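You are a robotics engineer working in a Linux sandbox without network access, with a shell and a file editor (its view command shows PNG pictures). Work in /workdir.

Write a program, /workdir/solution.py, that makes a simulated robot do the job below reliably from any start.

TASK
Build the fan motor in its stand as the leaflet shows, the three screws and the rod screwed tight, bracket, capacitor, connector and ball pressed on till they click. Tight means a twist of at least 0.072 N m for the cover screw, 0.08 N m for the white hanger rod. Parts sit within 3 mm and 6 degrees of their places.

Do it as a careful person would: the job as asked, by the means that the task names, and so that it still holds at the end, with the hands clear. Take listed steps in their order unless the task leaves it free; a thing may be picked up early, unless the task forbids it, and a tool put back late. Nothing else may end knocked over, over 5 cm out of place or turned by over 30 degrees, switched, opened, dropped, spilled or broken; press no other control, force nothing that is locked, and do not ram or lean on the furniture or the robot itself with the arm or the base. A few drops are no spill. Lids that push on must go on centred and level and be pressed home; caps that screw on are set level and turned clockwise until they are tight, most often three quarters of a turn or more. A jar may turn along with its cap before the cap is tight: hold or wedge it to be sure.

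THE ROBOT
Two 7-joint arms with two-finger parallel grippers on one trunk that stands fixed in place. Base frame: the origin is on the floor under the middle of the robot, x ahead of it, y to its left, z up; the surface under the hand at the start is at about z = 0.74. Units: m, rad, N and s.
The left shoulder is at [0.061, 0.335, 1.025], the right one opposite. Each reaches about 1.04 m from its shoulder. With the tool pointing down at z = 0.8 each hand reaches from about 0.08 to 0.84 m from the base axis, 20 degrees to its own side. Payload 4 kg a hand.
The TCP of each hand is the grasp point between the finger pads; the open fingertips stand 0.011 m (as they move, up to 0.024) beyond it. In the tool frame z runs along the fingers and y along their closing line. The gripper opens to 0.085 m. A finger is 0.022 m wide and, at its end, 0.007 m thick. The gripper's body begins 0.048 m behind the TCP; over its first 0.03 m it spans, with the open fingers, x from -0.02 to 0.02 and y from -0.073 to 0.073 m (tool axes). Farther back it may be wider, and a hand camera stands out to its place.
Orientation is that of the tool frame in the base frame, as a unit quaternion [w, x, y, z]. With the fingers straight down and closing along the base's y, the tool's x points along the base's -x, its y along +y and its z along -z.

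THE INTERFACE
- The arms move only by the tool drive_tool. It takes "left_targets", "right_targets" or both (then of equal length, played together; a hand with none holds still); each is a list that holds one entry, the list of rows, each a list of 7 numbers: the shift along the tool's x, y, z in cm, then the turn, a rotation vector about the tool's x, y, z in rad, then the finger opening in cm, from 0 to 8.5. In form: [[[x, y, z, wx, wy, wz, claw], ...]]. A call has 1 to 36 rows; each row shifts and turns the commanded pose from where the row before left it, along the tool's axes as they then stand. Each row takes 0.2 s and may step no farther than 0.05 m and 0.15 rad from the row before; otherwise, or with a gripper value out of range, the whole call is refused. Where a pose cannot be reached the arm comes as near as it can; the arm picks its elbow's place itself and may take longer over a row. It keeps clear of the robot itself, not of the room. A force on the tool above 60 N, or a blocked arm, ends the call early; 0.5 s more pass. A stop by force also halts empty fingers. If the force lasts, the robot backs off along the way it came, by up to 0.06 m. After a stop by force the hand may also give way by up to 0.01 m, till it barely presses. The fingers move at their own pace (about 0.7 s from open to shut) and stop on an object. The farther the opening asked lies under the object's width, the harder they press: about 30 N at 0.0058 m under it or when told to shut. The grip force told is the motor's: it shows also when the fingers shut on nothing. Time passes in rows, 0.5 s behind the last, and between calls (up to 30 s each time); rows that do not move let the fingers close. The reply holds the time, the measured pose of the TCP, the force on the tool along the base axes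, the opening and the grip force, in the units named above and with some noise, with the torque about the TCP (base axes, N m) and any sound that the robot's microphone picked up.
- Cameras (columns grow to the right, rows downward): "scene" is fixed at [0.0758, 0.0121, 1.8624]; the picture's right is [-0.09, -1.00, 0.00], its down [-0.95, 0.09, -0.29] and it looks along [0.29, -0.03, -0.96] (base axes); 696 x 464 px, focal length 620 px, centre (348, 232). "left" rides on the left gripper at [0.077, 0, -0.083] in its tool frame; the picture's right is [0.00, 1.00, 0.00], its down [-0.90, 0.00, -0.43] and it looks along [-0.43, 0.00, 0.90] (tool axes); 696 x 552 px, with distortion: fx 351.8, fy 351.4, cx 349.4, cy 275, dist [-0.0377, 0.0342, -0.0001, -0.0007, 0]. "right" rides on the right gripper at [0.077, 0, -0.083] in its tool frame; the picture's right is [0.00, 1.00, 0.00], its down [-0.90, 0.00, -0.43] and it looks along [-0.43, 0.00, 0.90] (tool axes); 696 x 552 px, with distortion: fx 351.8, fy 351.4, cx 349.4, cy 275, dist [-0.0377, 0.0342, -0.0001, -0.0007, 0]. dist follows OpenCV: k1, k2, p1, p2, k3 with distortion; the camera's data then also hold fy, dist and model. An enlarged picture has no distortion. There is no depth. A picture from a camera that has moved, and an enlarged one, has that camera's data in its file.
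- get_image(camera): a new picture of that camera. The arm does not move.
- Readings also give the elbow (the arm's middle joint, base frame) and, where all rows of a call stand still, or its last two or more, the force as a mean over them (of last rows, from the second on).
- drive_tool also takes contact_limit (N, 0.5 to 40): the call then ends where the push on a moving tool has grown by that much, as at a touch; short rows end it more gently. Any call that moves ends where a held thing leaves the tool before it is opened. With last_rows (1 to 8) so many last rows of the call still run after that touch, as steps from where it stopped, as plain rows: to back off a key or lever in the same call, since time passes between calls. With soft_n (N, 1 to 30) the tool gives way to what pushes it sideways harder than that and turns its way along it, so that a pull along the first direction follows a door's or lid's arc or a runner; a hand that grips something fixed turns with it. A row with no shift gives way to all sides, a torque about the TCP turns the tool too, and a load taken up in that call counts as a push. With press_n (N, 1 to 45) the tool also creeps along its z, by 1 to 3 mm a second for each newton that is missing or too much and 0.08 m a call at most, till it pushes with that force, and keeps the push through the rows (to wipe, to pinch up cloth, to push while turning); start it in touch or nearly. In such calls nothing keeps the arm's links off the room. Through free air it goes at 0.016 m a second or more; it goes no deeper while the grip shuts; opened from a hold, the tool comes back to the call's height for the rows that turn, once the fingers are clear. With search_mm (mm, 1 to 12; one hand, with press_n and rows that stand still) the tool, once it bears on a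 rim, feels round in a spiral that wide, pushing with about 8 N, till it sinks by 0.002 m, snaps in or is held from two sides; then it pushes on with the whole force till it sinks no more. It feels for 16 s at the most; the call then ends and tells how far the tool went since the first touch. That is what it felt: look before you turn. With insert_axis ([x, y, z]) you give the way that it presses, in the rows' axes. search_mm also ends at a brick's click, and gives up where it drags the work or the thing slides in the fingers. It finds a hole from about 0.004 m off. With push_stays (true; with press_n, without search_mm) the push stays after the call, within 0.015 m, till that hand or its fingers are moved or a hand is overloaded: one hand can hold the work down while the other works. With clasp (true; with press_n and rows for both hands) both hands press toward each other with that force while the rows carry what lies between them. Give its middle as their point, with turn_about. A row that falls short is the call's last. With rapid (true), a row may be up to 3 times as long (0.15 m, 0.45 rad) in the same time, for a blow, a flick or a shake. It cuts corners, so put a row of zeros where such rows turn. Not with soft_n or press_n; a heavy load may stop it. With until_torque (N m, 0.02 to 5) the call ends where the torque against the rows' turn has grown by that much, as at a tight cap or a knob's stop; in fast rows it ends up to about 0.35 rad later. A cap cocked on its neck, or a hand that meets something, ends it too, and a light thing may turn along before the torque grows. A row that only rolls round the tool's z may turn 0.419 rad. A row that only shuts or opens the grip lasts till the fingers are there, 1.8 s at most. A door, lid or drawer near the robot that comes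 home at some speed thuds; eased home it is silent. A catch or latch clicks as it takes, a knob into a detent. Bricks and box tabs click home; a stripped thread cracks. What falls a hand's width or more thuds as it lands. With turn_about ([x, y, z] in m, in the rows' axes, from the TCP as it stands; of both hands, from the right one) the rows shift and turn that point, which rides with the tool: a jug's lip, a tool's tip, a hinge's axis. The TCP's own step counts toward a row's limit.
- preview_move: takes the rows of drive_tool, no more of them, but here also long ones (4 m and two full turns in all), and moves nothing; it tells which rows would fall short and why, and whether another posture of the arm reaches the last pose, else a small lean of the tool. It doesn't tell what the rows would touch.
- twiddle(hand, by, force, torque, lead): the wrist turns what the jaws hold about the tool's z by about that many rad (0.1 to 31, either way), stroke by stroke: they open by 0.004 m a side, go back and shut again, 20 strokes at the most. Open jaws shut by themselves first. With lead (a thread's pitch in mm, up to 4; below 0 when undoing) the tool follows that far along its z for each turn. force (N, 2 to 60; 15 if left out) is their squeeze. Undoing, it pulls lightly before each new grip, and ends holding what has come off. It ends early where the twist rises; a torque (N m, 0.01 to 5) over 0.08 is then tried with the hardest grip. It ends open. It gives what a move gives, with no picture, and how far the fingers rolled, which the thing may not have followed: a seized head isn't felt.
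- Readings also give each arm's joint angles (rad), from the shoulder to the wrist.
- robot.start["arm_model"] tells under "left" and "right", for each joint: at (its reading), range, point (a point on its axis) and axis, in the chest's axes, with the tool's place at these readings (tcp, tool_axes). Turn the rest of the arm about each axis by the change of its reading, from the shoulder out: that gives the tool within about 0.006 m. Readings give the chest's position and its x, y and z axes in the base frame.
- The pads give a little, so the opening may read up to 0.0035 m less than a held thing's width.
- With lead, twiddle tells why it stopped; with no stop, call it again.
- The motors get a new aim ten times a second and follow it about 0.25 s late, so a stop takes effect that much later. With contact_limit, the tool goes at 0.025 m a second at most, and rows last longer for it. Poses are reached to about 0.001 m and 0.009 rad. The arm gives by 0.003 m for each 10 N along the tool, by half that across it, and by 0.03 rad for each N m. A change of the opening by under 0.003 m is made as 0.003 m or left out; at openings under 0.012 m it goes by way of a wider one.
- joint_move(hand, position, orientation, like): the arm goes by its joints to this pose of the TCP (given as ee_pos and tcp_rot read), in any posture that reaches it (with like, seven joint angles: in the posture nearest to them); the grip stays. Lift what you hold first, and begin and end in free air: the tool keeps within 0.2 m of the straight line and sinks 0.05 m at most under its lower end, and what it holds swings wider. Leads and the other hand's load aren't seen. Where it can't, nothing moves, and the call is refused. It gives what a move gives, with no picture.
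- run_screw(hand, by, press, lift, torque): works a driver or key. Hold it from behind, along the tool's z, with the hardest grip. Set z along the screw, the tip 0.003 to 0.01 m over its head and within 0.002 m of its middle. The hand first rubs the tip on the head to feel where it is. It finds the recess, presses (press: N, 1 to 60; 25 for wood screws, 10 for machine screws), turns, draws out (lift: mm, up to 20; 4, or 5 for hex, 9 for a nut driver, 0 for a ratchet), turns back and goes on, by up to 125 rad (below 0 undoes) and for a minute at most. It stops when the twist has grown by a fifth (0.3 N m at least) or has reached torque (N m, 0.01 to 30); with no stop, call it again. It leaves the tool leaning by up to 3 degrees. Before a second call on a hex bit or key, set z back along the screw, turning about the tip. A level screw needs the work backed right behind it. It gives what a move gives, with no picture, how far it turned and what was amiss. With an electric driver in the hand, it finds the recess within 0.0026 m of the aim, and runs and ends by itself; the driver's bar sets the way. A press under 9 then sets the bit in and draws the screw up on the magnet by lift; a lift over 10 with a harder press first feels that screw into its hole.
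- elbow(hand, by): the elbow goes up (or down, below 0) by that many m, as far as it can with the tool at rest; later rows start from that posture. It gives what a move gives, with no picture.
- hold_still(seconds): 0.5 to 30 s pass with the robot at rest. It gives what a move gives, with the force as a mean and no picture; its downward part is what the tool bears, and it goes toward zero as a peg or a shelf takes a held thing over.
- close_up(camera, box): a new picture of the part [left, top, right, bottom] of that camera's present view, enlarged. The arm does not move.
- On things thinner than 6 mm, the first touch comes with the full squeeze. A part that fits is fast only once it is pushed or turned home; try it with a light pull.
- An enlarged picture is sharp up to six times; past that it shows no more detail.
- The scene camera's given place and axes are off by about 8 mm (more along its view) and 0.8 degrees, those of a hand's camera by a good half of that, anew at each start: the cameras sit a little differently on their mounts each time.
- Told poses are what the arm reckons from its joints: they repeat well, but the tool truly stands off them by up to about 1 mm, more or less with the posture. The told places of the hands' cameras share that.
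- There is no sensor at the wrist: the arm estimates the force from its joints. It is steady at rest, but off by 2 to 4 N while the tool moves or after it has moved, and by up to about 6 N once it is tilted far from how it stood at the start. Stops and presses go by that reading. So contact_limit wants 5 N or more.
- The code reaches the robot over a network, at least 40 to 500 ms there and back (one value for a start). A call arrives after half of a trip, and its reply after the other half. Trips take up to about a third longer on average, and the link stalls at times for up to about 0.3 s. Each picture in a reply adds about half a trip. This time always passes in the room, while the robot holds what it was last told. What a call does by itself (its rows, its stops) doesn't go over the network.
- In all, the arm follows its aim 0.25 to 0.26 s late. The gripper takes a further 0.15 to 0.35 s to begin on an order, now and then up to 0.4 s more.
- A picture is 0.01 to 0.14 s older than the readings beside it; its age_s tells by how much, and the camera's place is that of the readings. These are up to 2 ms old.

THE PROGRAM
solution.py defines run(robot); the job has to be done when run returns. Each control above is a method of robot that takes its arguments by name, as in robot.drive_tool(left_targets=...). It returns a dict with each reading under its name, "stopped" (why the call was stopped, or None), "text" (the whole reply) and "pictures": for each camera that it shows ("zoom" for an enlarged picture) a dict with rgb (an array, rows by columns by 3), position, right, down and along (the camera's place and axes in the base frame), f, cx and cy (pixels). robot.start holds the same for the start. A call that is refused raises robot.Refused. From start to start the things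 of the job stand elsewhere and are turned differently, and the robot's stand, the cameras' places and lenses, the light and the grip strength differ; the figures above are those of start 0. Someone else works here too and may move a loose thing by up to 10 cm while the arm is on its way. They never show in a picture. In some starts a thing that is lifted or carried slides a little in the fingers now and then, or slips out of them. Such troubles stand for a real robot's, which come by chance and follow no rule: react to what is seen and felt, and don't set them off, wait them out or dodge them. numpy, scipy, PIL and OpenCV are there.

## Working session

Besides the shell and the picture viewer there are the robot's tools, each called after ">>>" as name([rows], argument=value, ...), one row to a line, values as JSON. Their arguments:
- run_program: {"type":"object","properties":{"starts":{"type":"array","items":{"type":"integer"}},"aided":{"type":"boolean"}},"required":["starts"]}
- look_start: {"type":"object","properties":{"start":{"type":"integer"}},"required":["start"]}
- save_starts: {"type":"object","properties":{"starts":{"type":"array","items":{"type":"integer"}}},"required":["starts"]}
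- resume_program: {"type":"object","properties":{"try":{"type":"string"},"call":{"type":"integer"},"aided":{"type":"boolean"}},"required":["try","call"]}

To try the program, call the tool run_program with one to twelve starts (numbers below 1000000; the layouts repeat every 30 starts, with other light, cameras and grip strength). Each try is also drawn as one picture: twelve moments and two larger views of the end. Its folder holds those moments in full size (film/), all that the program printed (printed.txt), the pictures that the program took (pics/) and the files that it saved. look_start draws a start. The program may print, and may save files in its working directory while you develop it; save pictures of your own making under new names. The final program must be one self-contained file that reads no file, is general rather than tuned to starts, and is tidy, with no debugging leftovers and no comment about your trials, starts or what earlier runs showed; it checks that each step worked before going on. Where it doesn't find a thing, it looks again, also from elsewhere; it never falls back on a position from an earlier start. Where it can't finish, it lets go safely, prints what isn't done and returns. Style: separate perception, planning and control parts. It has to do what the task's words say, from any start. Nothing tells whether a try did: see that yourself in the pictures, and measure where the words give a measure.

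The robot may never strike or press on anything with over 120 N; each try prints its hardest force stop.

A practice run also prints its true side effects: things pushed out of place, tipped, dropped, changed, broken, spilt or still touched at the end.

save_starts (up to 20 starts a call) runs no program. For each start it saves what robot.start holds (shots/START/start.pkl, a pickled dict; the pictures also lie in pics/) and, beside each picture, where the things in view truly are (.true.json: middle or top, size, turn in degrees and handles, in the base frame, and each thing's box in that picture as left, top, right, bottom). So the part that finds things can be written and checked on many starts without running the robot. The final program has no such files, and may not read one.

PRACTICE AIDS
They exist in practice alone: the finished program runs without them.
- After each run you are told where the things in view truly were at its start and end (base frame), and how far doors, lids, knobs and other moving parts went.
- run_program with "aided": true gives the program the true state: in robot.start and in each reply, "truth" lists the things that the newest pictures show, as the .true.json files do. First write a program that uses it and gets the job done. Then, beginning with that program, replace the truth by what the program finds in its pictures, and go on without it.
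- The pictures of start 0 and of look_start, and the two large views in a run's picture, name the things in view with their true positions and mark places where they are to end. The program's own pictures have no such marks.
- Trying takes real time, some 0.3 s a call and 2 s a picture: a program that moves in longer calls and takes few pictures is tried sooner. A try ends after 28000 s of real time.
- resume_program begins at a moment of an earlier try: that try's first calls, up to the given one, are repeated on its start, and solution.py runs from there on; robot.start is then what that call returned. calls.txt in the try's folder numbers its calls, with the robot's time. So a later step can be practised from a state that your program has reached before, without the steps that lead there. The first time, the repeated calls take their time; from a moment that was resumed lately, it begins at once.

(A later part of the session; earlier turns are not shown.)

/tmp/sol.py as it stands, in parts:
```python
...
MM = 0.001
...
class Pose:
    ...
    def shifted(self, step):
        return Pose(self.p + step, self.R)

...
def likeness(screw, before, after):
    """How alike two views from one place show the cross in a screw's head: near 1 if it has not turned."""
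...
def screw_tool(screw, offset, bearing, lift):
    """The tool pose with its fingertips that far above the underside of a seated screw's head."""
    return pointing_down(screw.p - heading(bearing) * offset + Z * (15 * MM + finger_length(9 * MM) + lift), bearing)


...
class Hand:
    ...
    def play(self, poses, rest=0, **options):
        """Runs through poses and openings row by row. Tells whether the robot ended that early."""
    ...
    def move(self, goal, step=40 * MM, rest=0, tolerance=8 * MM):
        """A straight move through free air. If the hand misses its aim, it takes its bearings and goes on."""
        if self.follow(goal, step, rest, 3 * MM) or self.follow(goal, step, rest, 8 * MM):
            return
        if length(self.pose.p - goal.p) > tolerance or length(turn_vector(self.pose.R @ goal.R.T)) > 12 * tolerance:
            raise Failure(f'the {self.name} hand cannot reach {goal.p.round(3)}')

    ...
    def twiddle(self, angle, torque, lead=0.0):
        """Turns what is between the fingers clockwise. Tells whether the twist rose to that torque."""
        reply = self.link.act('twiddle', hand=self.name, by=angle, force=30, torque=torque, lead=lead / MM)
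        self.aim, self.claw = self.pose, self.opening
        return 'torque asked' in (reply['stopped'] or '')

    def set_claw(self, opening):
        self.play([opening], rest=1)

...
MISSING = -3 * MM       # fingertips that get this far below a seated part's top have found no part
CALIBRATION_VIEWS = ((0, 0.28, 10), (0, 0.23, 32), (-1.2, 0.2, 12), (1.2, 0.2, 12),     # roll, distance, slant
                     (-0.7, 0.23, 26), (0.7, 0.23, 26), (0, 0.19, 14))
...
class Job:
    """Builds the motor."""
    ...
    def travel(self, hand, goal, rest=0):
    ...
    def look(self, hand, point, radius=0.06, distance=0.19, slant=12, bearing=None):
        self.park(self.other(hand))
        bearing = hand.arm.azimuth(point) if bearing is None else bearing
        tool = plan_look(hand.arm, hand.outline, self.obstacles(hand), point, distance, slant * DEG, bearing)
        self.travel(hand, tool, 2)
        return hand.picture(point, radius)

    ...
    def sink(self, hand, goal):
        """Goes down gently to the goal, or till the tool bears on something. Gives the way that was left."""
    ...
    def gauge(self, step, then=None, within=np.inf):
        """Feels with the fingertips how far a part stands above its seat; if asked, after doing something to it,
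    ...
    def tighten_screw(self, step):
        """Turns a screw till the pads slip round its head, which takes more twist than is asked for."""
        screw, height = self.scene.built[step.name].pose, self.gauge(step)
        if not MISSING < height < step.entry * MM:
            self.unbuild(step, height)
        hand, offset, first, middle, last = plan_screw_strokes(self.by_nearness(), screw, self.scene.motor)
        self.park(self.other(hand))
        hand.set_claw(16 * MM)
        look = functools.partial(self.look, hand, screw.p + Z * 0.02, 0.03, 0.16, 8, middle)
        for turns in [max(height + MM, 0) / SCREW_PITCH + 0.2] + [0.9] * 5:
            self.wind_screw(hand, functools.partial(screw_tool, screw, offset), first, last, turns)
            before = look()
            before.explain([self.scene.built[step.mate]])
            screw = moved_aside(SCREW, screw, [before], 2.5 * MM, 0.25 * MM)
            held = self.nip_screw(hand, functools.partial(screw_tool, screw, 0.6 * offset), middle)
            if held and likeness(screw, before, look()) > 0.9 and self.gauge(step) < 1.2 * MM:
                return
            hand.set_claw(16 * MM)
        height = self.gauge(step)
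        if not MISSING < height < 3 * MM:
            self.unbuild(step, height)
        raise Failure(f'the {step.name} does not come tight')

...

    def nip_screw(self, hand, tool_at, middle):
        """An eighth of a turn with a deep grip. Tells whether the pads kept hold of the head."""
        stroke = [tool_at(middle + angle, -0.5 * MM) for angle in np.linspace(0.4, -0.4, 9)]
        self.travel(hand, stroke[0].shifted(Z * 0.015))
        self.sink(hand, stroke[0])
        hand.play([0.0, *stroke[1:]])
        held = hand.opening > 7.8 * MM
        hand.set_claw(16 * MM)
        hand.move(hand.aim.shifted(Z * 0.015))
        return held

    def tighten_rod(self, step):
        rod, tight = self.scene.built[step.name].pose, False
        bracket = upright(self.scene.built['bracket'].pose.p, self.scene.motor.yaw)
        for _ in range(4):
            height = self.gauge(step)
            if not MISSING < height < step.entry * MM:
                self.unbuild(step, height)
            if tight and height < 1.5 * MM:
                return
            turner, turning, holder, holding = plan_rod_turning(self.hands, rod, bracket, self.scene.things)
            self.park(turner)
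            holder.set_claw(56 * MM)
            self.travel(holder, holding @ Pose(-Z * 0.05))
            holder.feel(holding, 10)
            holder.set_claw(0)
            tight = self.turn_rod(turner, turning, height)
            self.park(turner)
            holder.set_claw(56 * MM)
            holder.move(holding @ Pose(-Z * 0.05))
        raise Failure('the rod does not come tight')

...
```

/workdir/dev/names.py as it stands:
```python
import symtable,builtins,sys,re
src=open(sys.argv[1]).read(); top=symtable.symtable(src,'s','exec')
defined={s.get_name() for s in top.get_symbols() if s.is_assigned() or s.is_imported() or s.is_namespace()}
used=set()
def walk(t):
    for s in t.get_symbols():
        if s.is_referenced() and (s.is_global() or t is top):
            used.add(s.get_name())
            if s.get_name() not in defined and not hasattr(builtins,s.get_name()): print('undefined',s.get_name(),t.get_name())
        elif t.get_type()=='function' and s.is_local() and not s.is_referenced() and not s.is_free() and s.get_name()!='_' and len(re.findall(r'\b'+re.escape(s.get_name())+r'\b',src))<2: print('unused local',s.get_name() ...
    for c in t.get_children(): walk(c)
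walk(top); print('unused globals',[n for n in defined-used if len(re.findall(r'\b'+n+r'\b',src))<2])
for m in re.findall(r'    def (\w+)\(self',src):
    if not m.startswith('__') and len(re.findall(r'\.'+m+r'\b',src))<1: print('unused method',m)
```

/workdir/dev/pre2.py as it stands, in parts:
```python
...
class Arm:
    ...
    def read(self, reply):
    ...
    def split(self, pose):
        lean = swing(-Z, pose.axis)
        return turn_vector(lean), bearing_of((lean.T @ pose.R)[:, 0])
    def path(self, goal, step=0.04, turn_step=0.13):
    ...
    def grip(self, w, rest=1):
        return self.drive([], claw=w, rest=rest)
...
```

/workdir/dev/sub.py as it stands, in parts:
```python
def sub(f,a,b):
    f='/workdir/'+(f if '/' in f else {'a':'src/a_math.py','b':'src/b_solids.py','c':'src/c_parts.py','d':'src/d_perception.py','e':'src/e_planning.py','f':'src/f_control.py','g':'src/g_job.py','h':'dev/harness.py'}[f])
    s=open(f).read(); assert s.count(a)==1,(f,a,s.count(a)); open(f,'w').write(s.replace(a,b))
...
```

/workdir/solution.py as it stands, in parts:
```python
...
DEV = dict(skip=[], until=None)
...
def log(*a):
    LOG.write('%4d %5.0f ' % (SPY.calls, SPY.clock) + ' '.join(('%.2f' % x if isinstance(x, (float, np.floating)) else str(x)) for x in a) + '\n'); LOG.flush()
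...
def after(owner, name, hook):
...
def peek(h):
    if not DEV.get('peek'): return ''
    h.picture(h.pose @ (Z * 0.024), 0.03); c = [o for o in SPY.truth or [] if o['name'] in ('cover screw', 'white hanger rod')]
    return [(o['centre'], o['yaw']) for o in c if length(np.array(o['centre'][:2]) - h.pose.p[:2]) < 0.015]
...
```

>>> run_program(starts=[42,51,98,104,160,154,151], aided=true)

```text
start 42: the program ran to its end; ended at 2003 s after 900 calls; force stops 0; side effects: none; picture: runs/043_start42/film.png
truly, at the start (base frame, m): ball bearing middle [0.388, 0.163, 0.753], turned -90.0 degrees; rotor ring middle [0.453, 0.383, 0.755], turned -90.0 degrees; wound stator middle [0.672, 0.41, 0.8], turned -156.0 degrees; brass spacer middle [0.428, 0.482, 0.745], turned 2.0 degrees; ball bearing middle [0.388, 0.233, 0.753], turned -90.0 degrees; upper motor cover middle [0.567, 0.218, 0.766], turned -90.0 degrees; black collar middle [0.388, -0.309, 0.757], turned -22.0 degrees; white bell cover middle [0.613, -0.178, 0.783], turned -90.0 degrees; cover screw middle [0.388, -0.148, 0.758], turned -90.0 degrees; cover screw middle [0.364, -0.362, 0.752], turned -137.0 degrees; cover screw middle [0.405, -0.254, 0.752], turned -57.0 degrees; clip bracket middle [0.513, -0.168, 0.755], turned -90.0 degrees; black box capacitor middle [0.525, -0.244, 0.756], turned 31.0 degrees; blue connector middle [0.638, -0.372, 0.757], turned -116.0 degrees; white hanger rod middle [0.628, -0.283, 0.807], turned -90.0 degrees; black hanger ball middle [0.576, -0.399, 0.759], turned -70.0 degrees
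truly, at the end (base frame, m): ball bearing middle [0.518, 0.008, 0.808], turned -9.0 degrees; rotor ring middle [0.518, 0.007, 0.781], turned -31.0 degrees; wound stator middle [0.519, 0.008, 0.812], turned -115.0 degrees; ball bearing middle [0.519, 0.007, 0.763], turned -31.0 degrees; upper motor cover middle [0.528, 0.008, 0.799], turned -90.0 degrees; black collar middle [0.388, -0.309, 0.757], turned -22.0 degrees; white bell cover middle [0.613, -0.178, 0.783], turned -90.0 degrees; cover screw middle [0.597, 0.008, 0.786], turned -25.0 degrees; cover screw middle [0.48, -0.06, 0.786], turned 44.0 degrees; clip bracket middle [0.513, -0.168, 0.755], turned -90.0 degrees; black box capacitor middle [0.525, -0.244, 0.756], turned 30.0 degrees; blue connector middle [0.638, -0.372, 0.757], turned -116.0 degrees; white hanger rod middle [0.628, -0.283, 0.807], turned -90.0 degrees; black hanger ball middle [0.576, -0.399, 0.759], turned -70.0 degrees; lower motor cover middle [0.528, 0.007, 0.766], turned -90.0 degrees; motor stand middle [0.518, 0.007, 0.759], turned -90.0 degrees

start 51: the program ran to its end; ended at 1768 s after 900 calls; force stops 0; side effects: none; picture: runs/043_start51/film.png
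truly, at the start (base frame, m): ball bearing middle [0.438, 0.163, 0.753], turned -90.0 degrees; rotor ring middle [0.503, 0.383, 0.755], turned -90.0 degrees; wound stator middle [0.731, 0.395, 0.792], turned -153.0 degrees; brass spacer middle [0.438, 0.298, 0.753], turned -90.0 degrees; ball bearing middle [0.438, 0.233, 0.753], turned -90.0 degrees; upper motor cover middle [0.617, 0.218, 0.766], turned -90.0 degrees; black collar middle [0.414, -0.372, 0.757], turned 29.0 degrees; white bell cover middle [0.663, -0.178, 0.783], turned -90.0 degrees; cover screw middle [0.433, -0.333, 0.752], turned 90.0 degrees; cover screw middle [0.438, -0.183, 0.758], turned -90.0 degrees; cover screw middle [0.454, -0.387, 0.752], turned -157.0 degrees; clip bracket middle [0.563, -0.168, 0.755], turned -90.0 degrees; black box capacitor middle [0.563, -0.248, 0.761], turned -90.0 degrees; blue connector middle [0.579, -0.359, 0.757], turned -54.0 degrees; white hanger rod middle [0.678, -0.283, 0.807], turned -90.0 degrees; black hanger ball middle [0.513, -0.402, 0.759], turned -172.0 degrees
truly, at the end (base frame, m): ball bearing middle [0.568, 0.007, 0.808], turned -8.0 degrees; rotor ring middle [0.569, 0.007, 0.781], turned -30.0 degrees; wound stator middle [0.569, 0.007, 0.812], turned -93.0 degrees; brass spacer middle [0.569, 0.007, 0.798], turned -30.0 degrees; ball bearing middle [0.569, 0.007, 0.763], turned -32.0 degrees; upper motor cover middle [0.578, 0.007, 0.799], turned -90.0 degrees; black collar middle [0.417, -0.372, 0.757], turned 29.0 degrees; white bell cover middle [0.664, -0.176, 0.783], turned -89.0 degrees; cover screw middle [0.53, -0.06, 0.786], turned 102.0 degrees; cover screw middle [0.647, 0.008, 0.786], turned -23.0 degrees; clip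 bracket middle [0.564, -0.167, 0.755], turned -89.0 degrees; black box capacitor middle [0.565, -0.247, 0.761], turned -89.0 degrees; blue connector middle [0.582, -0.358, 0.757], turned -54.0 degrees; white hanger rod middle [0.68, -0.281, 0.807], turned -89.0 degrees; black hanger ball middle [0.517, -0.401, 0.759], turned -172.0 degrees; lower motor cover middle [0.578, 0.007, 0.766], turned -90.0 degrees

start 98: the program ran to its end; ended at 1725 s after 872 calls; force stops 0; side effects: none; picture: runs/043_start98/film.png
truly, at the start (base frame, m): ball bearing middle [0.288, 0.213, 0.753], turned -90.0 degrees; rotor ring middle [0.353, 0.433, 0.755], turned -90.0 degrees; wound stator middle [0.582, 0.463, 0.792], turned -88.0 degrees; brass spacer middle [0.288, 0.348, 0.753], turned -90.0 degrees; ball bearing middle [0.246, 0.469, 0.751], turned 159.0 degrees; upper motor cover middle [0.467, 0.268, 0.766], turned -90.0 degrees; black collar middle [0.297, -0.298, 0.757], turned -35.0 degrees; white bell cover middle [0.513, -0.128, 0.783], turned -90.0 degrees; cover screw middle [0.288, -0.098, 0.758], turned -90.0 degrees; cover screw middle [0.272, -0.258, 0.752], turned 138.0 degrees; cover screw middle [0.262, -0.198, 0.752], turned 125.0 degrees; clip bracket middle [0.413, -0.118, 0.755], turned -90.0 degrees; black box capacitor middle [0.413, -0.198, 0.761], turned -90.0 degrees; blue connector middle [0.464, -0.229, 0.757], turned 89.0 degrees; white hanger rod middle [0.528, -0.233, 0.807], turned -90.0 degrees; black hanger ball middle [0.358, -0.348, 0.759], turned -108.0 degrees
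truly, at the end (base frame, m): ball bearing middle [0.418, 0.056, 0.763], turned 148.0 degrees; rotor ring middle [0.417, 0.056, 0.781], turned -31.0 degrees; wound stator middle [0.418, 0.056, 0.812], turned -48.0 degrees; brass spacer middle [0.418, 0.056, 0.798], turned -31.0 degrees; ball bearing middle [0.418, 0.056, 0.808], turned 179.0 degrees; upper motor cover middle [0.427, 0.057, 0.799], turned -90.0 degrees; black collar middle [0.297, -0.298, 0.757], turned -35.0 degrees; white bell cover middle [0.513, -0.128, 0.783], turned -90.0 degrees; cover screw middle [0.496, 0.057, 0.786], turned -47.0 degrees; cover screw middle [0.379, -0.011, 0.786], turned 95.0 degrees; clip bracket middle [0.413, -0.118, 0.755], turned -90.0 degrees; black box capacitor middle [0.413, -0.198, 0.761], turned -90.0 degrees; blue connector middle [0.464, -0.229, 0.757], turned 89.0 degrees; white hanger rod middle [0.528, -0.233, 0.807], turned -90.0 degrees; black hanger ball middle [0.358, -0.348, 0.759], turned -108.0 degrees; lower motor cover middle [0.427, 0.057, 0.766], turned -90.0 degrees

start 104: the program ran to its end; ended at 2087 s after 940 calls; force stops 0; side effects: none; picture: runs/043_start104/film.png
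truly, at the start (base frame, m): ball bearing middle [0.388, 0.213, 0.753], turned -90.0 degrees; rotor ring middle [0.453, 0.433, 0.755], turned -90.0 degrees; wound stator middle [0.684, 0.458, 0.792], turned -57.0 degrees; brass spacer middle [0.364, 0.408, 0.753], turned 119.0 degrees; ball bearing middle [0.498, 0.53, 0.75], turned -103.0 degrees; upper motor cover middle [0.567, 0.268, 0.766], turned -90.0 degrees; black collar middle [0.369, -0.069, 0.757], turned 93.0 degrees; white bell cover middle [0.667, -0.331, 0.783], turned 71.0 degrees; cover screw middle [0.544, -0.134, 0.751], turned -15.0 degrees; cover screw middle [0.481, -0.209, 0.751], turned -167.0 degrees; cover screw middle [0.489, -0.112, 0.751], turned 164.0 degrees; clip bracket middle [0.394, -0.282, 0.755], turned 86.0 degrees; black box capacitor middle [0.546, -0.094, 0.756], turned 142.0 degrees; blue connector middle [0.575, -0.223, 0.757], turned 104.0 degrees; white hanger rod middle [0.628, -0.233, 0.807], turned -90.0 degrees; black hanger ball middle [0.53, -0.33, 0.759], turned 25.0 degrees
truly, at the end (base frame, m): ball bearing middle [0.519, 0.057, 0.763], turned -33.0 degrees; rotor ring middle [0.519, 0.057, 0.781], turned -70.0 degrees; wound stator middle [0.519, 0.057, 0.812], turned -17.0 degrees; brass spacer middle [0.519, 0.057, 0.798], turned 160.0 degrees; ball bearing middle [0.519, 0.057, 0.808], turned -113.0 degrees; upper motor cover middle [0.528, 0.057, 0.799], turned -90.0 degrees; black collar middle [0.369, -0.069, 0.757], turned 93.0 degrees; white bell cover middle [0.667, -0.331, 0.783], turned 71.0 degrees; cover screw middle [0.48, -0.01, 0.786], turned 58.0 degrees; clip bracket middle [0.394, -0.282, 0.755], turned 86.0 degrees; black box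 capacitor middle [0.546, -0.094, 0.756], turned 144.0 degrees; blue connector middle [0.575, -0.223, 0.757], turned 104.0 degrees; white hanger rod middle [0.628, -0.233, 0.807], turned -90.0 degrees; black hanger ball middle [0.53, -0.33, 0.759], turned 25.0 degrees; lower motor cover middle [0.528, 0.057, 0.766], turned -90.0 degrees; motor stand middle [0.518, 0.057, 0.759], turned -90.0 degrees
upper bearing: the bearing has moved
upper bearing: the bearing was not where it had been seen

start 160: the program ran to its end; ended at 2064 s after 967 calls; force stops 0; side effects: none; picture: runs/043_start160/film.png
truly, at the start (base frame, m): ball bearing middle [0.438, 0.263, 0.753], turned -90.0 degrees; rotor ring middle [0.503, 0.483, 0.755], turned -90.0 degrees; wound stator middle [0.709, 0.517, 0.8], turned -68.0 degrees; brass spacer middle [0.438, 0.398, 0.753], turned -90.0 degrees; ball bearing middle [0.438, 0.333, 0.753], turned -90.0 degrees; upper motor cover middle [0.617, 0.318, 0.766], turned -90.0 degrees; black collar middle [0.56, -0.046, 0.757], turned -159.0 degrees; white bell cover middle [0.663, -0.078, 0.783], turned -90.0 degrees; cover screw middle [0.438, -0.048, 0.758], turned -90.0 degrees; cover screw middle [0.439, -0.178, 0.752], turned 69.0 degrees; cover screw middle [0.426, -0.018, 0.752], turned -2.0 degrees; clip bracket middle [0.413, -0.241, 0.755], turned 13.0 degrees; black box capacitor middle [0.562, -0.135, 0.756], turned 99.0 degrees; blue connector middle [0.571, -0.254, 0.757], turned -141.0 degrees; white hanger rod middle [0.678, -0.183, 0.807], turned -90.0 degrees; black hanger ball middle [0.648, -0.278, 0.759], turned -72.0 degrees
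truly, at the end (base frame, m): ball bearing middle [0.569, 0.107, 0.763], turned -35.0 degrees; rotor ring middle [0.568, 0.108, 0.781], turned -68.0 degrees; wound stator middle [0.568, 0.107, 0.812], turned -25.0 degrees; brass spacer middle [0.569, 0.107, 0.798], turned -50.0 degrees; ball bearing middle [0.568, 0.108, 0.808], turned -29.0 degrees; upper motor cover middle [0.578, 0.108, 0.799], turned -90.0 degrees; black collar middle [0.56, -0.046, 0.757], turned -159.0 degrees; white bell cover middle [0.663, -0.078, 0.783], turned -90.0 degrees; cover screw middle [0.646, 0.108, 0.786], turned 72.0 degrees; cover screw middle [0.53, 0.04, 0.786], turned 111.0 degrees; clip bracket middle [0.413, -0.241, 0.755], turned 13.0 degrees; black box capacitor middle [0.562, -0.135, 0.756], turned 100.0 degrees; white hanger rod middle [0.678, -0.183, 0.807], turned -90.0 degrees; lower motor cover middle [0.578, 0.108, 0.766], turned -90.0 degrees; motor stand middle [0.568, 0.107, 0.759], turned -90.0 degrees; yellow screwdriver middle [0.496, -0.152, 0.768], turned 90.0 degrees
lower bearing: the left hand was stopped: stopped in row 1 (left hand): the held thing left the tool; the commanded pose is now the measured one
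upper cover: the upper cover has moved
upper cover: the left hand was stopped: stopped in row 5 (left hand): the held thing left the tool; the commanded pose is now the measured one
screw 2: the screw 2 cannot be put in as it is held

start 154: the program ran to its end; ended at 1757 s after 907 calls; force stops 0; side effects: none; picture: runs/043_start154/film.png
truly, at the start (base frame, m): ball bearing middle [0.288, 0.163, 0.753], turned -90.0 degrees; rotor ring middle [0.353, 0.383, 0.755], turned -90.0 degrees; wound stator middle [0.617, 0.417, 0.792], turned -180.0 degrees; brass spacer middle [0.288, 0.298, 0.753], turned -90.0 degrees; ball bearing middle [0.288, 0.233, 0.753], turned -90.0 degrees; upper motor cover middle [0.467, 0.218, 0.766], turned -90.0 degrees; black collar middle [0.288, -0.283, 0.757], turned -90.0 degrees; white bell cover middle [0.513, -0.178, 0.783], turned -90.0 degrees; cover screw middle [0.305, -0.248, 0.752], turned 66.0 degrees; clip bracket middle [0.413, -0.168, 0.755], turned -90.0 degrees; black box capacitor middle [0.402, -0.257, 0.756], turned -118.0 degrees; blue connector middle [0.414, -0.412, 0.757], turned 113.0 degrees; white hanger rod middle [0.528, -0.283, 0.807], turned -90.0 degrees; black hanger ball middle [0.521, -0.352, 0.759], turned 60.0 degrees; hanger parts board middle [0.413, -0.283, 0.752], turned -90.0 degrees; lower motor cover middle [0.427, 0.007, 0.766], turned -90.0 degrees
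truly, at the end (base frame, m): rotor ring middle [0.418, 0.007, 0.781], turned -30.0 degrees; wound stator middle [0.419, 0.008, 0.812], turned -140.0 degrees; ball bearing middle [0.419, 0.007, 0.808], turned -9.0 degrees; upper motor cover middle [0.428, 0.007, 0.799], turned -90.0 degrees; black collar middle [0.288, -0.283, 0.757], turned -90.0 degrees; white bell cover middle [0.513, -0.178, 0.783], turned -90.0 degrees; cover screw middle [0.379, -0.061, 0.786], turned -179.0 degrees; clip bracket middle [0.413, -0.168, 0.755], turned -90.0 degrees; black box capacitor middle [0.402, -0.257, 0.756], turned -117.0 degrees; white hanger rod middle [0.528, -0.283, 0.807], turned -90.0 degrees; black hanger ball middle [0.521, -0.352, 0.759], turned 60.0 degrees; lower motor cover middle [0.428, 0.007, 0.766], turned -90.0 degrees; motor stand middle [0.418, 0.007, 0.759], turned -90.0 degrees; yellow screwdriver middle [0.346, -0.252, 0.768], turned 90.0 degrees; hanger parts board middle [0.413, -0.283, 0.752], turned -90.0 degrees; fan motor leaflet middle [0.73, -0.11, 0.873], turned -91.0 degrees
screw 3: the left hand was stopped: stopped in row 4 (left hand): the held thing left the tool; the commanded pose is now the measured one

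start 151: the program ran to its end; ended at 1837 s after 957 calls; force stops 0; side effects: none; picture: runs/043_start151/film.png
truly, at the start (base frame, m): ball bearing middle [0.438, 0.313, 0.753], turned -90.0 degrees; rotor ring middle [0.503, 0.533, 0.755], turned -90.0 degrees; wound stator middle [0.653, 0.533, 0.802], turned -90.0 degrees; brass spacer middle [0.389, 0.513, 0.745], turned -25.0 degrees; ball bearing middle [0.438, 0.383, 0.753], turned -90.0 degrees; upper motor cover middle [0.617, 0.368, 0.766], turned -90.0 degrees; black collar middle [0.421, -0.185, 0.757], turned 21.0 degrees; white bell cover middle [0.663, -0.028, 0.783], turned -90.0 degrees; cover screw middle [0.458, -0.17, 0.752], turned -155.0 degrees; cover screw middle [0.43, 0.029, 0.751], turned -38.0 degrees; cover screw middle [0.446, -0.231, 0.752], turned -151.0 degrees; clip bracket middle [0.563, -0.018, 0.755], turned -90.0 degrees; black box capacitor middle [0.563, -0.098, 0.761], turned -90.0 degrees; blue connector middle [0.503, -0.251, 0.757], turned 15.0 degrees; white hanger rod middle [0.678, -0.133, 0.807], turned -90.0 degrees; black hanger ball middle [0.562, -0.222, 0.759], turned 50.0 degrees
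truly, at the end (base frame, m): ball bearing middle [0.568, 0.156, 0.763], turned -30.0 degrees; rotor ring middle [0.568, 0.157, 0.781], turned -49.0 degrees; wound stator middle [0.568, 0.157, 0.812], turned -49.0 degrees; brass spacer middle [0.569, 0.157, 0.798], turned -5.0 degrees; ball bearing middle [0.568, 0.156, 0.808], turned -49.0 degrees; upper motor cover middle [0.577, 0.156, 0.799], turned -90.0 degrees; black collar middle [0.421, -0.184, 0.757], turned 21.0 degrees; white bell cover middle [0.664, -0.028, 0.783], turned -90.0 degrees; cover screw middle [0.529, 0.089, 0.786], turned 80.0 degrees; clip bracket middle [0.563, -0.018, 0.755], turned -90.0 degrees; black box capacitor middle [0.563, -0.098, 0.761], turned -90.0 degrees; blue connector middle [0.503, -0.251, 0.757], turned 15.0 degrees; white hanger rod middle [0.678, -0.133, 0.807], turned -90.0 degrees; black hanger ball middle [0.562, -0.222, 0.759], turned 50.0 degrees; lower motor cover middle [0.577, 0.156, 0.766], turned -90.0 degrees; motor stand middle [0.568, 0.157, 0.759], turned -90.0 degrees
spacer: the spacer has moved
spacer: the spacer was not where it had been seen
```

```bash
cd /workdir; cp dev/final_042.py solution.py; for d in runs/043_*; do echo "== $d"; grep " X " $d/log.txt | cut -c14- | sed "s/\['fingers rolled: //; s/'\]//; s/screw //; s/ yaw//; s/None/-/" | tr '\n' '|' | sed 's/|\([123] [lr]\)/\n\1/g; s/|[123] t / | /g'; echo; done
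```

```text
== runs/043_start104
1 left tight 18.00 | 0.072 0.035 STOP 20.00 | 0.080 0.209 STOP 20.00 | 0.090 0.209 STOP 19.00 | 0.100 0.209 STOP 18.00 | 0.115 0.349 - 17.00|moment diff 0.043 sd 0.042 grip 29.10 11.00
2 left tight 126.00
2 loosened 167.00 | 0.030 0.14 STOP 144.00 | 0.050 0.035 STOP 142.00 | 0.072 0.209 STOP 138.00 | 0.080 0.349 - 136.00 | 0.080 0.349 - 134.00 | 0.090 0.209 STOP 134.00|2 nipped 129.00|2 nipped 129.00
3 left tight 56.00
3 loosened 93.00 | 0.030 0.157 STOP 79.00 | 0.050 0.035 STOP 71.00 | 0.072 0.035 STOP 67.00 | 0.080 0.017 STOP 63.00 | 0.090 0.017 STOP 63.00|3 nipped 58.00|3 nipped 58.00|
== runs/043_start151
1 left tight 3.00 | 0.072 0.035 STOP 3.00 | 0.080 0.035 STOP 3.00 | 0.090 0.035 STOP 3.00 | 0.100 0.349 - 2.00 | 0.115 0.349 - 1.00|moment diff 0.047 sd 0.097 grip 42.10 -4.00
2 left tight 128.00
2 loosened 164.00 | 0.030 0.14 STOP 150.00 | 0.050 0.035 STOP 147.00 | 0.072 0.14 STOP 140.00 | 0.080 0.209 STOP 139.00 | 0.090 0.209 STOP 137.00|2 nipped 130.00|2 nipped 130.00
3 right tight 78.00
3 loosened 84.00 | 0.030 0.017 STOP 90.00 | 0.050 0.017 STOP 93.00 | 0.072 0.035 STOP 91.00 | 0.080 0.349 - 91.00 | 0.080 0.017 STOP 87.00 | 0.090 0.035 STOP 86.00|3 nipped 81.00|3 nipped 80.00|
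== runs/043_start154
1 left tight 115.00 | 0.072 0.035 STOP 115.00 | 0.080 0.209 STOP 115.00 | 0.090 0.209 STOP 115.00 | 0.100 0.14 STOP 115.00 | 0.115 0.209 STOP 114.00|moment diff 0.029 sd 0.083 grip 35.50 108.00
2 right tight -62.00
2 loosened -41.00 | 0.030 0.0 STOP -42.00 | 0.050 0.0 STOP -44.00 | 0.072 0.035 STOP -49.00 | 0.080 0.035 STOP -51.00 | 0.090 0.035 STOP -53.00|2 nipped -56.00|2 nipped -58.00
3 right tight -179.00
3 loosened -134.00 | 0.030 0.14 STOP -155.00 | 0.050 0.035 STOP -161.00 | 0.072 0.035 STOP -173.00 | 0.080 0.035 STOP -173.00 | 0.090 0.035 STOP -175.00|3 nipped -178.00|3 nipped -179.00|
== runs/043_start160
1 left tight 78.00 | 0.072 0.017 STOP 78.00 | 0.080 0.017 STOP 78.00 | 0.090 0.017 STOP 77.00 | 0.100 0.349 - 77.00 | 0.115 0.349 - 76.00|moment diff 0.009 sd 0.070 grip 28.90 71.00
2 left tight 161.00
2 loosened -157.00 | 0.030 0.14 STOP -177.00 | 0.050 0.035 STOP 178.00 | 0.072 0.209 STOP 173.00 | 0.080 0.209 STOP 172.00 | 0.090 0.349 - 169.00 | 0.090 0.035 STOP 164.00|2 nipped 162.00|2 nipped 161.00
3 left tight 112.00
3 loosened 142.00 | 0.030 0.035 STOP 134.00 | 0.050 0.035 STOP 125.00 | 0.072 0.035 STOP 124.00 | 0.080 0.14 STOP 119.00 | 0.090 0.14 STOP 118.00|3 nipped 113.00|3 nipped 111.00|
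== runs/043_start42
1 right tight -19.00 | 0.072 0.035 STOP -19.00 | 0.080 0.017 STOP -19.00 | 0.090 0.035 STOP -19.00 | 0.100 0.035 STOP -19.00 | 0.115 0.349 - -20.00|moment diff 0.086 sd 0.074 grip 28.40 -26.00
2 left tight 162.00
2 loosened -159.00 | 0.030 0.192 STOP -171.00 | 0.050 0.035 STOP 175.00 | 0.072 0.209 STOP 173.00 | 0.080 0.209 STOP 172.00 | 0.090 0.349 - 170.00 | 0.090 0.349 - 168.00|2 nipped 163.00|2 nipped 162.00
3 left tight 40.00
3 loosened 53.00 | 0.030 0.0 STOP 48.00 | 0.050 0.0 STOP 46.00 | 0.072 0.017 STOP 46.00 | 0.080 0.017 STOP 45.00 | 0.090 0.035 STOP 45.00|3 nipped 44.00|3 nipped 44.00|
== runs/043_start51
1 right tight -16.00 | 0.072 0.017 STOP -16.00 | 0.080 0.017 STOP -16.00 | 0.090 0.017 STOP -17.00 | 0.100 0.035 STOP -17.00 | 0.115 0.349 - -18.00|moment diff 0.030 sd 0.045 grip 27.90 -24.00
2 left tight 129.00
2 loosened 155.00 | 0.030 0.017 STOP 151.00 | 0.050 0.017 STOP 147.00 | 0.072 0.209 STOP 142.00 | 0.080 0.192 STOP 140.00 | 0.090 0.349 - 139.00 | 0.090 0.349 - 138.00|2 nipped 131.00|2 nipped 130.00
3 left tight 99.00
3 loosened 142.00 | 0.030 0.14 STOP 122.00 | 0.050 0.017 STOP 117.00 | 0.072 0.192 STOP 113.00 | 0.080 0.349 - 110.00 | 0.080 0.349 - 110.00 | 0.090 0.209 STOP 110.00|3 nipped 103.00|3 nipped 102.00|
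== runs/043_start98
1 right tight -40.00 | 0.072 0.035 STOP -41.00 | 0.080 0.349 - -41.00 | 0.090 0.349 - -42.00 | 0.100 0.349 - -42.00 | 0.115 0.349 - -43.00|moment diff 0.039 sd 0.058 grip 27.60 -48.00
2 right tight 150.00
2 loosened -164.00 | 0.030 0.14 STOP 173.00 | 0.050 0.035 STOP 162.00 | 0.072 0.035 STOP 152.00 | 0.080 0.035 STOP 152.00 | 0.090 0.035 STOP 152.00|2 nipped 151.00|2 nipped 150.00
3 right tight 95.00
3 loosened 140.00 | 0.030 0.14 STOP 117.00 | 0.050 0.035 STOP 109.00 | 0.072 0.035 STOP 97.00 | 0.080 0.035 STOP 97.00 | 0.090 0.017 STOP 96.00|3 nipped 95.00|3 nipped 95.00|
```

```bash
cd /workdir; grep -n "" runs/043_start98/log.txt | sed -n '/===== screw 1/,/===== screw 2/p' | cut -d: -f2- | grep -v "regard\|remeasured\|hover" | cut -c1-190 | tail -42; for d in runs/043_*; do grep -B3 " X screw . t " $d/log.txt | grep sank | awk '{print $6}' | tr '\n' ' ' | cut -c1-150; echo; done
```

```text
 323   599   sank right left 11.90 at (495.2 56.6 824.6) F [-0.8  1.1 -0.6]
 324   600   gauged 3.90
 329   610   sank right left -0.20 at (495.7 62.5 818.7) F [-1.5  1.4 -0.9]
 331   617 !! elbow ['elbow']
 333   626 !! elbow ['elbow']
 335   635 !! elbow ['elbow']
 337   645 !! elbow ['elbow']
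 339   654 !! elbow ['elbow']
 341   663 !! elbow ['elbow']
 343   673 !! elbow ['elbow']
 345   683 !! elbow ['elbow']
 347   692 !! elbow ['elbow']
 349   701 !! elbow ['elbow']
 351   711 !! elbow ['elbow']
 353   720 !! elbow ['elbow']
 355   729 !! elbow ['elbow']
 357   730   wound 6.32 first 90 last -90 [([0.496, 0.058, 0.786], -36.0)]
 364   741   sank right left 0.80 at (500.2 59.3 816.2) F [-2.8  0.2  1.5]
 368   746   nipped True [([0.496, 0.058, 0.786], -40.0)]
 372   750   likeness 0.97
 378   760   sank right left 7.20 at (495.8 56.1 819.9) F [-2.4  1.7 -1.5]
 379   761   gauged -0.80
 383   766 X screw 1 right tight yaw -40.00
 385   768   sank right left 0.70 at (496.4 57.9 816.3) F [-3.   1.9 -0.7]
 386   780 !! twiddle ['the twist at the wrist rose to the torque asked for', 'fingers rolled: 0.035', 'strokes: 2', 'stopped: the twist at the wrist rose to the torque asked for']
 389   782 X screw 1 t 0.072 ['fingers rolled: 0.035'] STOP yaw -41.00
 391   785   sank right left 0.70 at (496.7 57.7 816.3) F [-1.3  1.4  0.9]
 392   798 !! twiddle ['fingers rolled: 0.349', 'strokes: 2']
 395   799 X screw 1 t 0.080 ['fingers rolled: 0.349'] None yaw -41.00
 397   803   sank right left 0.80 at (496.8 57.9 816.4) F [-1.7  0.4  2.8]
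 398   809 !! twiddle ['fingers rolled: 0.349', 'strokes: 1']
 401   811 X screw 1 t 0.090 ['fingers rolled: 0.349'] None yaw -42.00
 403   814   sank right left 0.60 at (496.7 58.1 816.2) F [-3.6  1.5  0.5]
 404   820 !! twiddle ['fingers rolled: 0.349', 'strokes: 1']
 407   822 X screw 1 t 0.100 ['fingers rolled: 0.349'] None yaw -42.00
 409   826   sank right left 0.90 at (496.7 57.3 816.5) F [-3.  -0.4  1.9]
 410   832 !! twiddle ['fingers rolled: 0.349', 'strokes: 1']
 413   834 X screw 1 t 0.115 ['fingers rolled: 0.349'] None yaw -43.00
 415   837   sank right left 1.10 at (499.9 59.4 816.5) F [-2.2  0.8  1.6]
 521   941   MISSED aim right (499.9 59.1 830.4) (3.0 0.7 0.7) [ 0.7  0.9 -0.1  1.2  0.1  1.1 -0.4]
 523   942 X moment diff 0.039 sd 0.058 grip 27.60 yaw -48.00
 523   942 ===== screw 2 cpu 91 08:38
0.90 1.00 0.50 0.70 0.90 1.10 0.80 0.90 1.30 1.40 1.20 0.60 0.80 0.80 0.70 0.80 

1.20 1.10 0.90 0.90 1.30 1.20 1.30 1.40 1.30 1.00 0.80 0.90 0.70 0.80 0.70 0.80 

0.80 0.40 0.60 0.70 0.60 0.60 0.70 0.60 0.90 0.80 1.30 1.10 1.40 1.20 1.20 

1.00 0.70 0.80 0.80 0.90 0.60 0.80 0.90 0.90 0.90 0.80 1.20 1.10 1.20 1.00 1.20 

0.50 0.60 0.50 0.60 0.60 1.80 1.70 1.40 1.40 1.50 1.40 0.80 0.70 0.80 1.00 0.70 

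0.70 0.80 0.90 0.70 1.10 1.40 1.70 1.70 1.70 1.70 1.40 0.80 1.10 1.10 0.90 1.00 1.10 

0.70 0.70 0.80 0.60 0.90 0.40 0.50 0.80 1.00 0.80 0.90 0.90 0.90 0.80 0.70 
```

```bash
cd /workdir; python3 - <<'E'
import sys; sys.path.insert(0,'dev')
from sub import sub, between
sub('g','''        """Turns a screw till the pads slip round its head, which takes more twist than is asked for."""''',
 '''        """Turns a screw till its head stands still in the slipping pads, and then makes sure of its twist."""''')
sub('g','''            held = self.nip_screw(hand, functools.partial(screw_tool, screw, 0.6 * offset), middle)
            if held and likeness(screw, before, look()) > 0.9 and self.gauge(step) < 1.2 * MM:
                return
''','''            nip = functools.partial(self.nip_screw, hand, functools.partial(screw_tool, screw, 0.6 * offset), middle)
            if nip(8) and likeness(screw, before, look()) > 0.9:
                for _ in range(4):
                    nip(32)
                if self.try_screw(hand, screw, middle) and self.gauge(step) < 1.2 * MM:
                    return
''')
sub('g','''    def nip_screw(self, hand, tool_at, middle):
        """An eighth of a turn with a deep grip. Tells whether the pads kept hold of the head."""
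        stroke = [tool_at(middle + angle, -0.5 * MM) for angle in np.linspace(0.4, -0.4, 9)]''',
'''    def nip_screw(self, hand, tool_at, middle, rows):
        """An eighth of a turn with a deep grip, in so many rows. Tells whether the pads kept hold of the head."""
        stroke = [tool_at(middle + angle, -0.5 * MM) for angle in np.linspace(0.4, -0.4, rows + 1)]''')
sub('g','''    def tighten_rod(self, step):''','''    def try_screw(self, hand, screw, middle):
        """Tells whether a screw stands up to the twist that is asked for; to more, if the pads can give more."""
        tool = screw_tool(screw, 0, middle + 0.17, -0.3 * MM)
        for share in 1.25, 1.12, 1.04, 1.01:
            hand.move(tool.shifted(Z * 0.015))
            self.sink(hand, tool)
            firm = hand.twiddle(0.35, share * SCREW_TWIST)
            hand.set_claw(16 * MM)
            hand.move(hand.aim.shifted(Z * 0.015))
            if firm:
                return True
        return False

    def tighten_rod(self, step):''')
sub('g','''CALIBRATION_VIEWS =''','''SCREW_TWIST = 0.072     # N m
CALIBRATION_VIEWS =''')
E
cat > dev/x_creep.py <<'E'
DEV['peek'] = 1
_nip = Job.nip_screw; NIPS = []
def nip(job, hand, tool_at, middle, rows):
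    if rows == 8: return _nip(job, hand, tool_at, middle, rows)
    def yaw():
        y = peek(hand); return y[0][1] if y else None
    kind = ('slow', 'steps', 'fast')[(len(NIPS) // 4 + int(os.getcwd().split('start')[-1].split('_')[0])) % 3]; NIPS.append(0)
    st = [tool_at(middle + a, -0.5 * MM) for a in np.linspace(0.4, -0.4, 33)]
    job.travel(hand, st[0].shifted(Z * 0.015))
    if len(NIPS) % 4 == 1: log('X', hand.name, kind, 'from', yaw())
    job.sink(hand, st[0])
    if kind == 'slow': hand.play([0.0, *st[1:]])
    elif kind == 'steps': hand.play([0.0, *[x for p in st[4::4] for x in (p, None, None, None)]])
    else:
        for k in range(3): hand.play([0.0, *st[8::8], 16 * MM, *(st[24::-8] if k < 2 else [])], rapid=True)
    hand.set_claw(16 * MM); hand.move(hand.aim.shifted(Z * 0.015))
    if len(NIPS) % 2 == 0: log('X to', yaw())
    return True
Job.nip_screw = nip
after(Job, 'try_screw', lambda r, job, h, *a: log('X tried', r, peek(h)))
after(Hand, 'twiddle', lambda r, h, *a: a[0] < 1 and log('X tw %.3f' % a[1], r))
E
dev/mk.sh ""; cat dev/x_creep.py >> solution.py; python3 -c "import ast;ast.parse(open('solution.py').read())"; python3 dev/names.py /tmp/sol.py; awk 'length>120' /tmp/sol.py; sed -n '/def tighten_screw/,/def wind_screw/p' src/g_job.py
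```

```text
unused globals ['run']
    def tighten_screw(self, step):
        """Turns a screw till its head stands still in the slipping pads, and then makes sure of its twist."""
        screw, height = self.scene.built[step.name].pose, self.gauge(step)
        if not MISSING < height < step.entry * MM:
            self.unbuild(step, height)
        hand, offset, first, middle, last = plan_screw_strokes(self.by_nearness(), screw, self.scene.motor)
        self.park(self.other(hand))
        hand.set_claw(16 * MM)
        look = functools.partial(self.look, hand, screw.p + Z * 0.02, 0.03, 0.16, 8, middle)
        for turns in [max(height + MM, 0) / SCREW_PITCH + 0.2] + [0.9] * 5:
            self.wind_screw(hand, functools.partial(screw_tool, screw, offset), first, last, turns)
            before = look()
            before.explain([self.scene.built[step.mate]])
            screw = moved_aside(SCREW, screw, [before], 2.5 * MM, 0.25 * MM)
            nip = functools.partial(self.nip_screw, hand, functools.partial(screw_tool, screw, 0.6 * offset), middle)
            if nip(8) and likeness(screw, before, look()) > 0.9:
                for _ in range(4):
                    nip(32)
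                if self.try_screw(hand, screw, middle) and self.gauge(step) < 1.2 * MM:
                    return
            hand.set_claw(16 * MM)
        height = self.gauge(step)
        if not MISSING < height < 3 * MM:
            self.unbuild(step, height)
        raise Failure(f'the {step.name} does not come tight')

    def wind_screw(self, hand, tool_at, first, last, turns):
```

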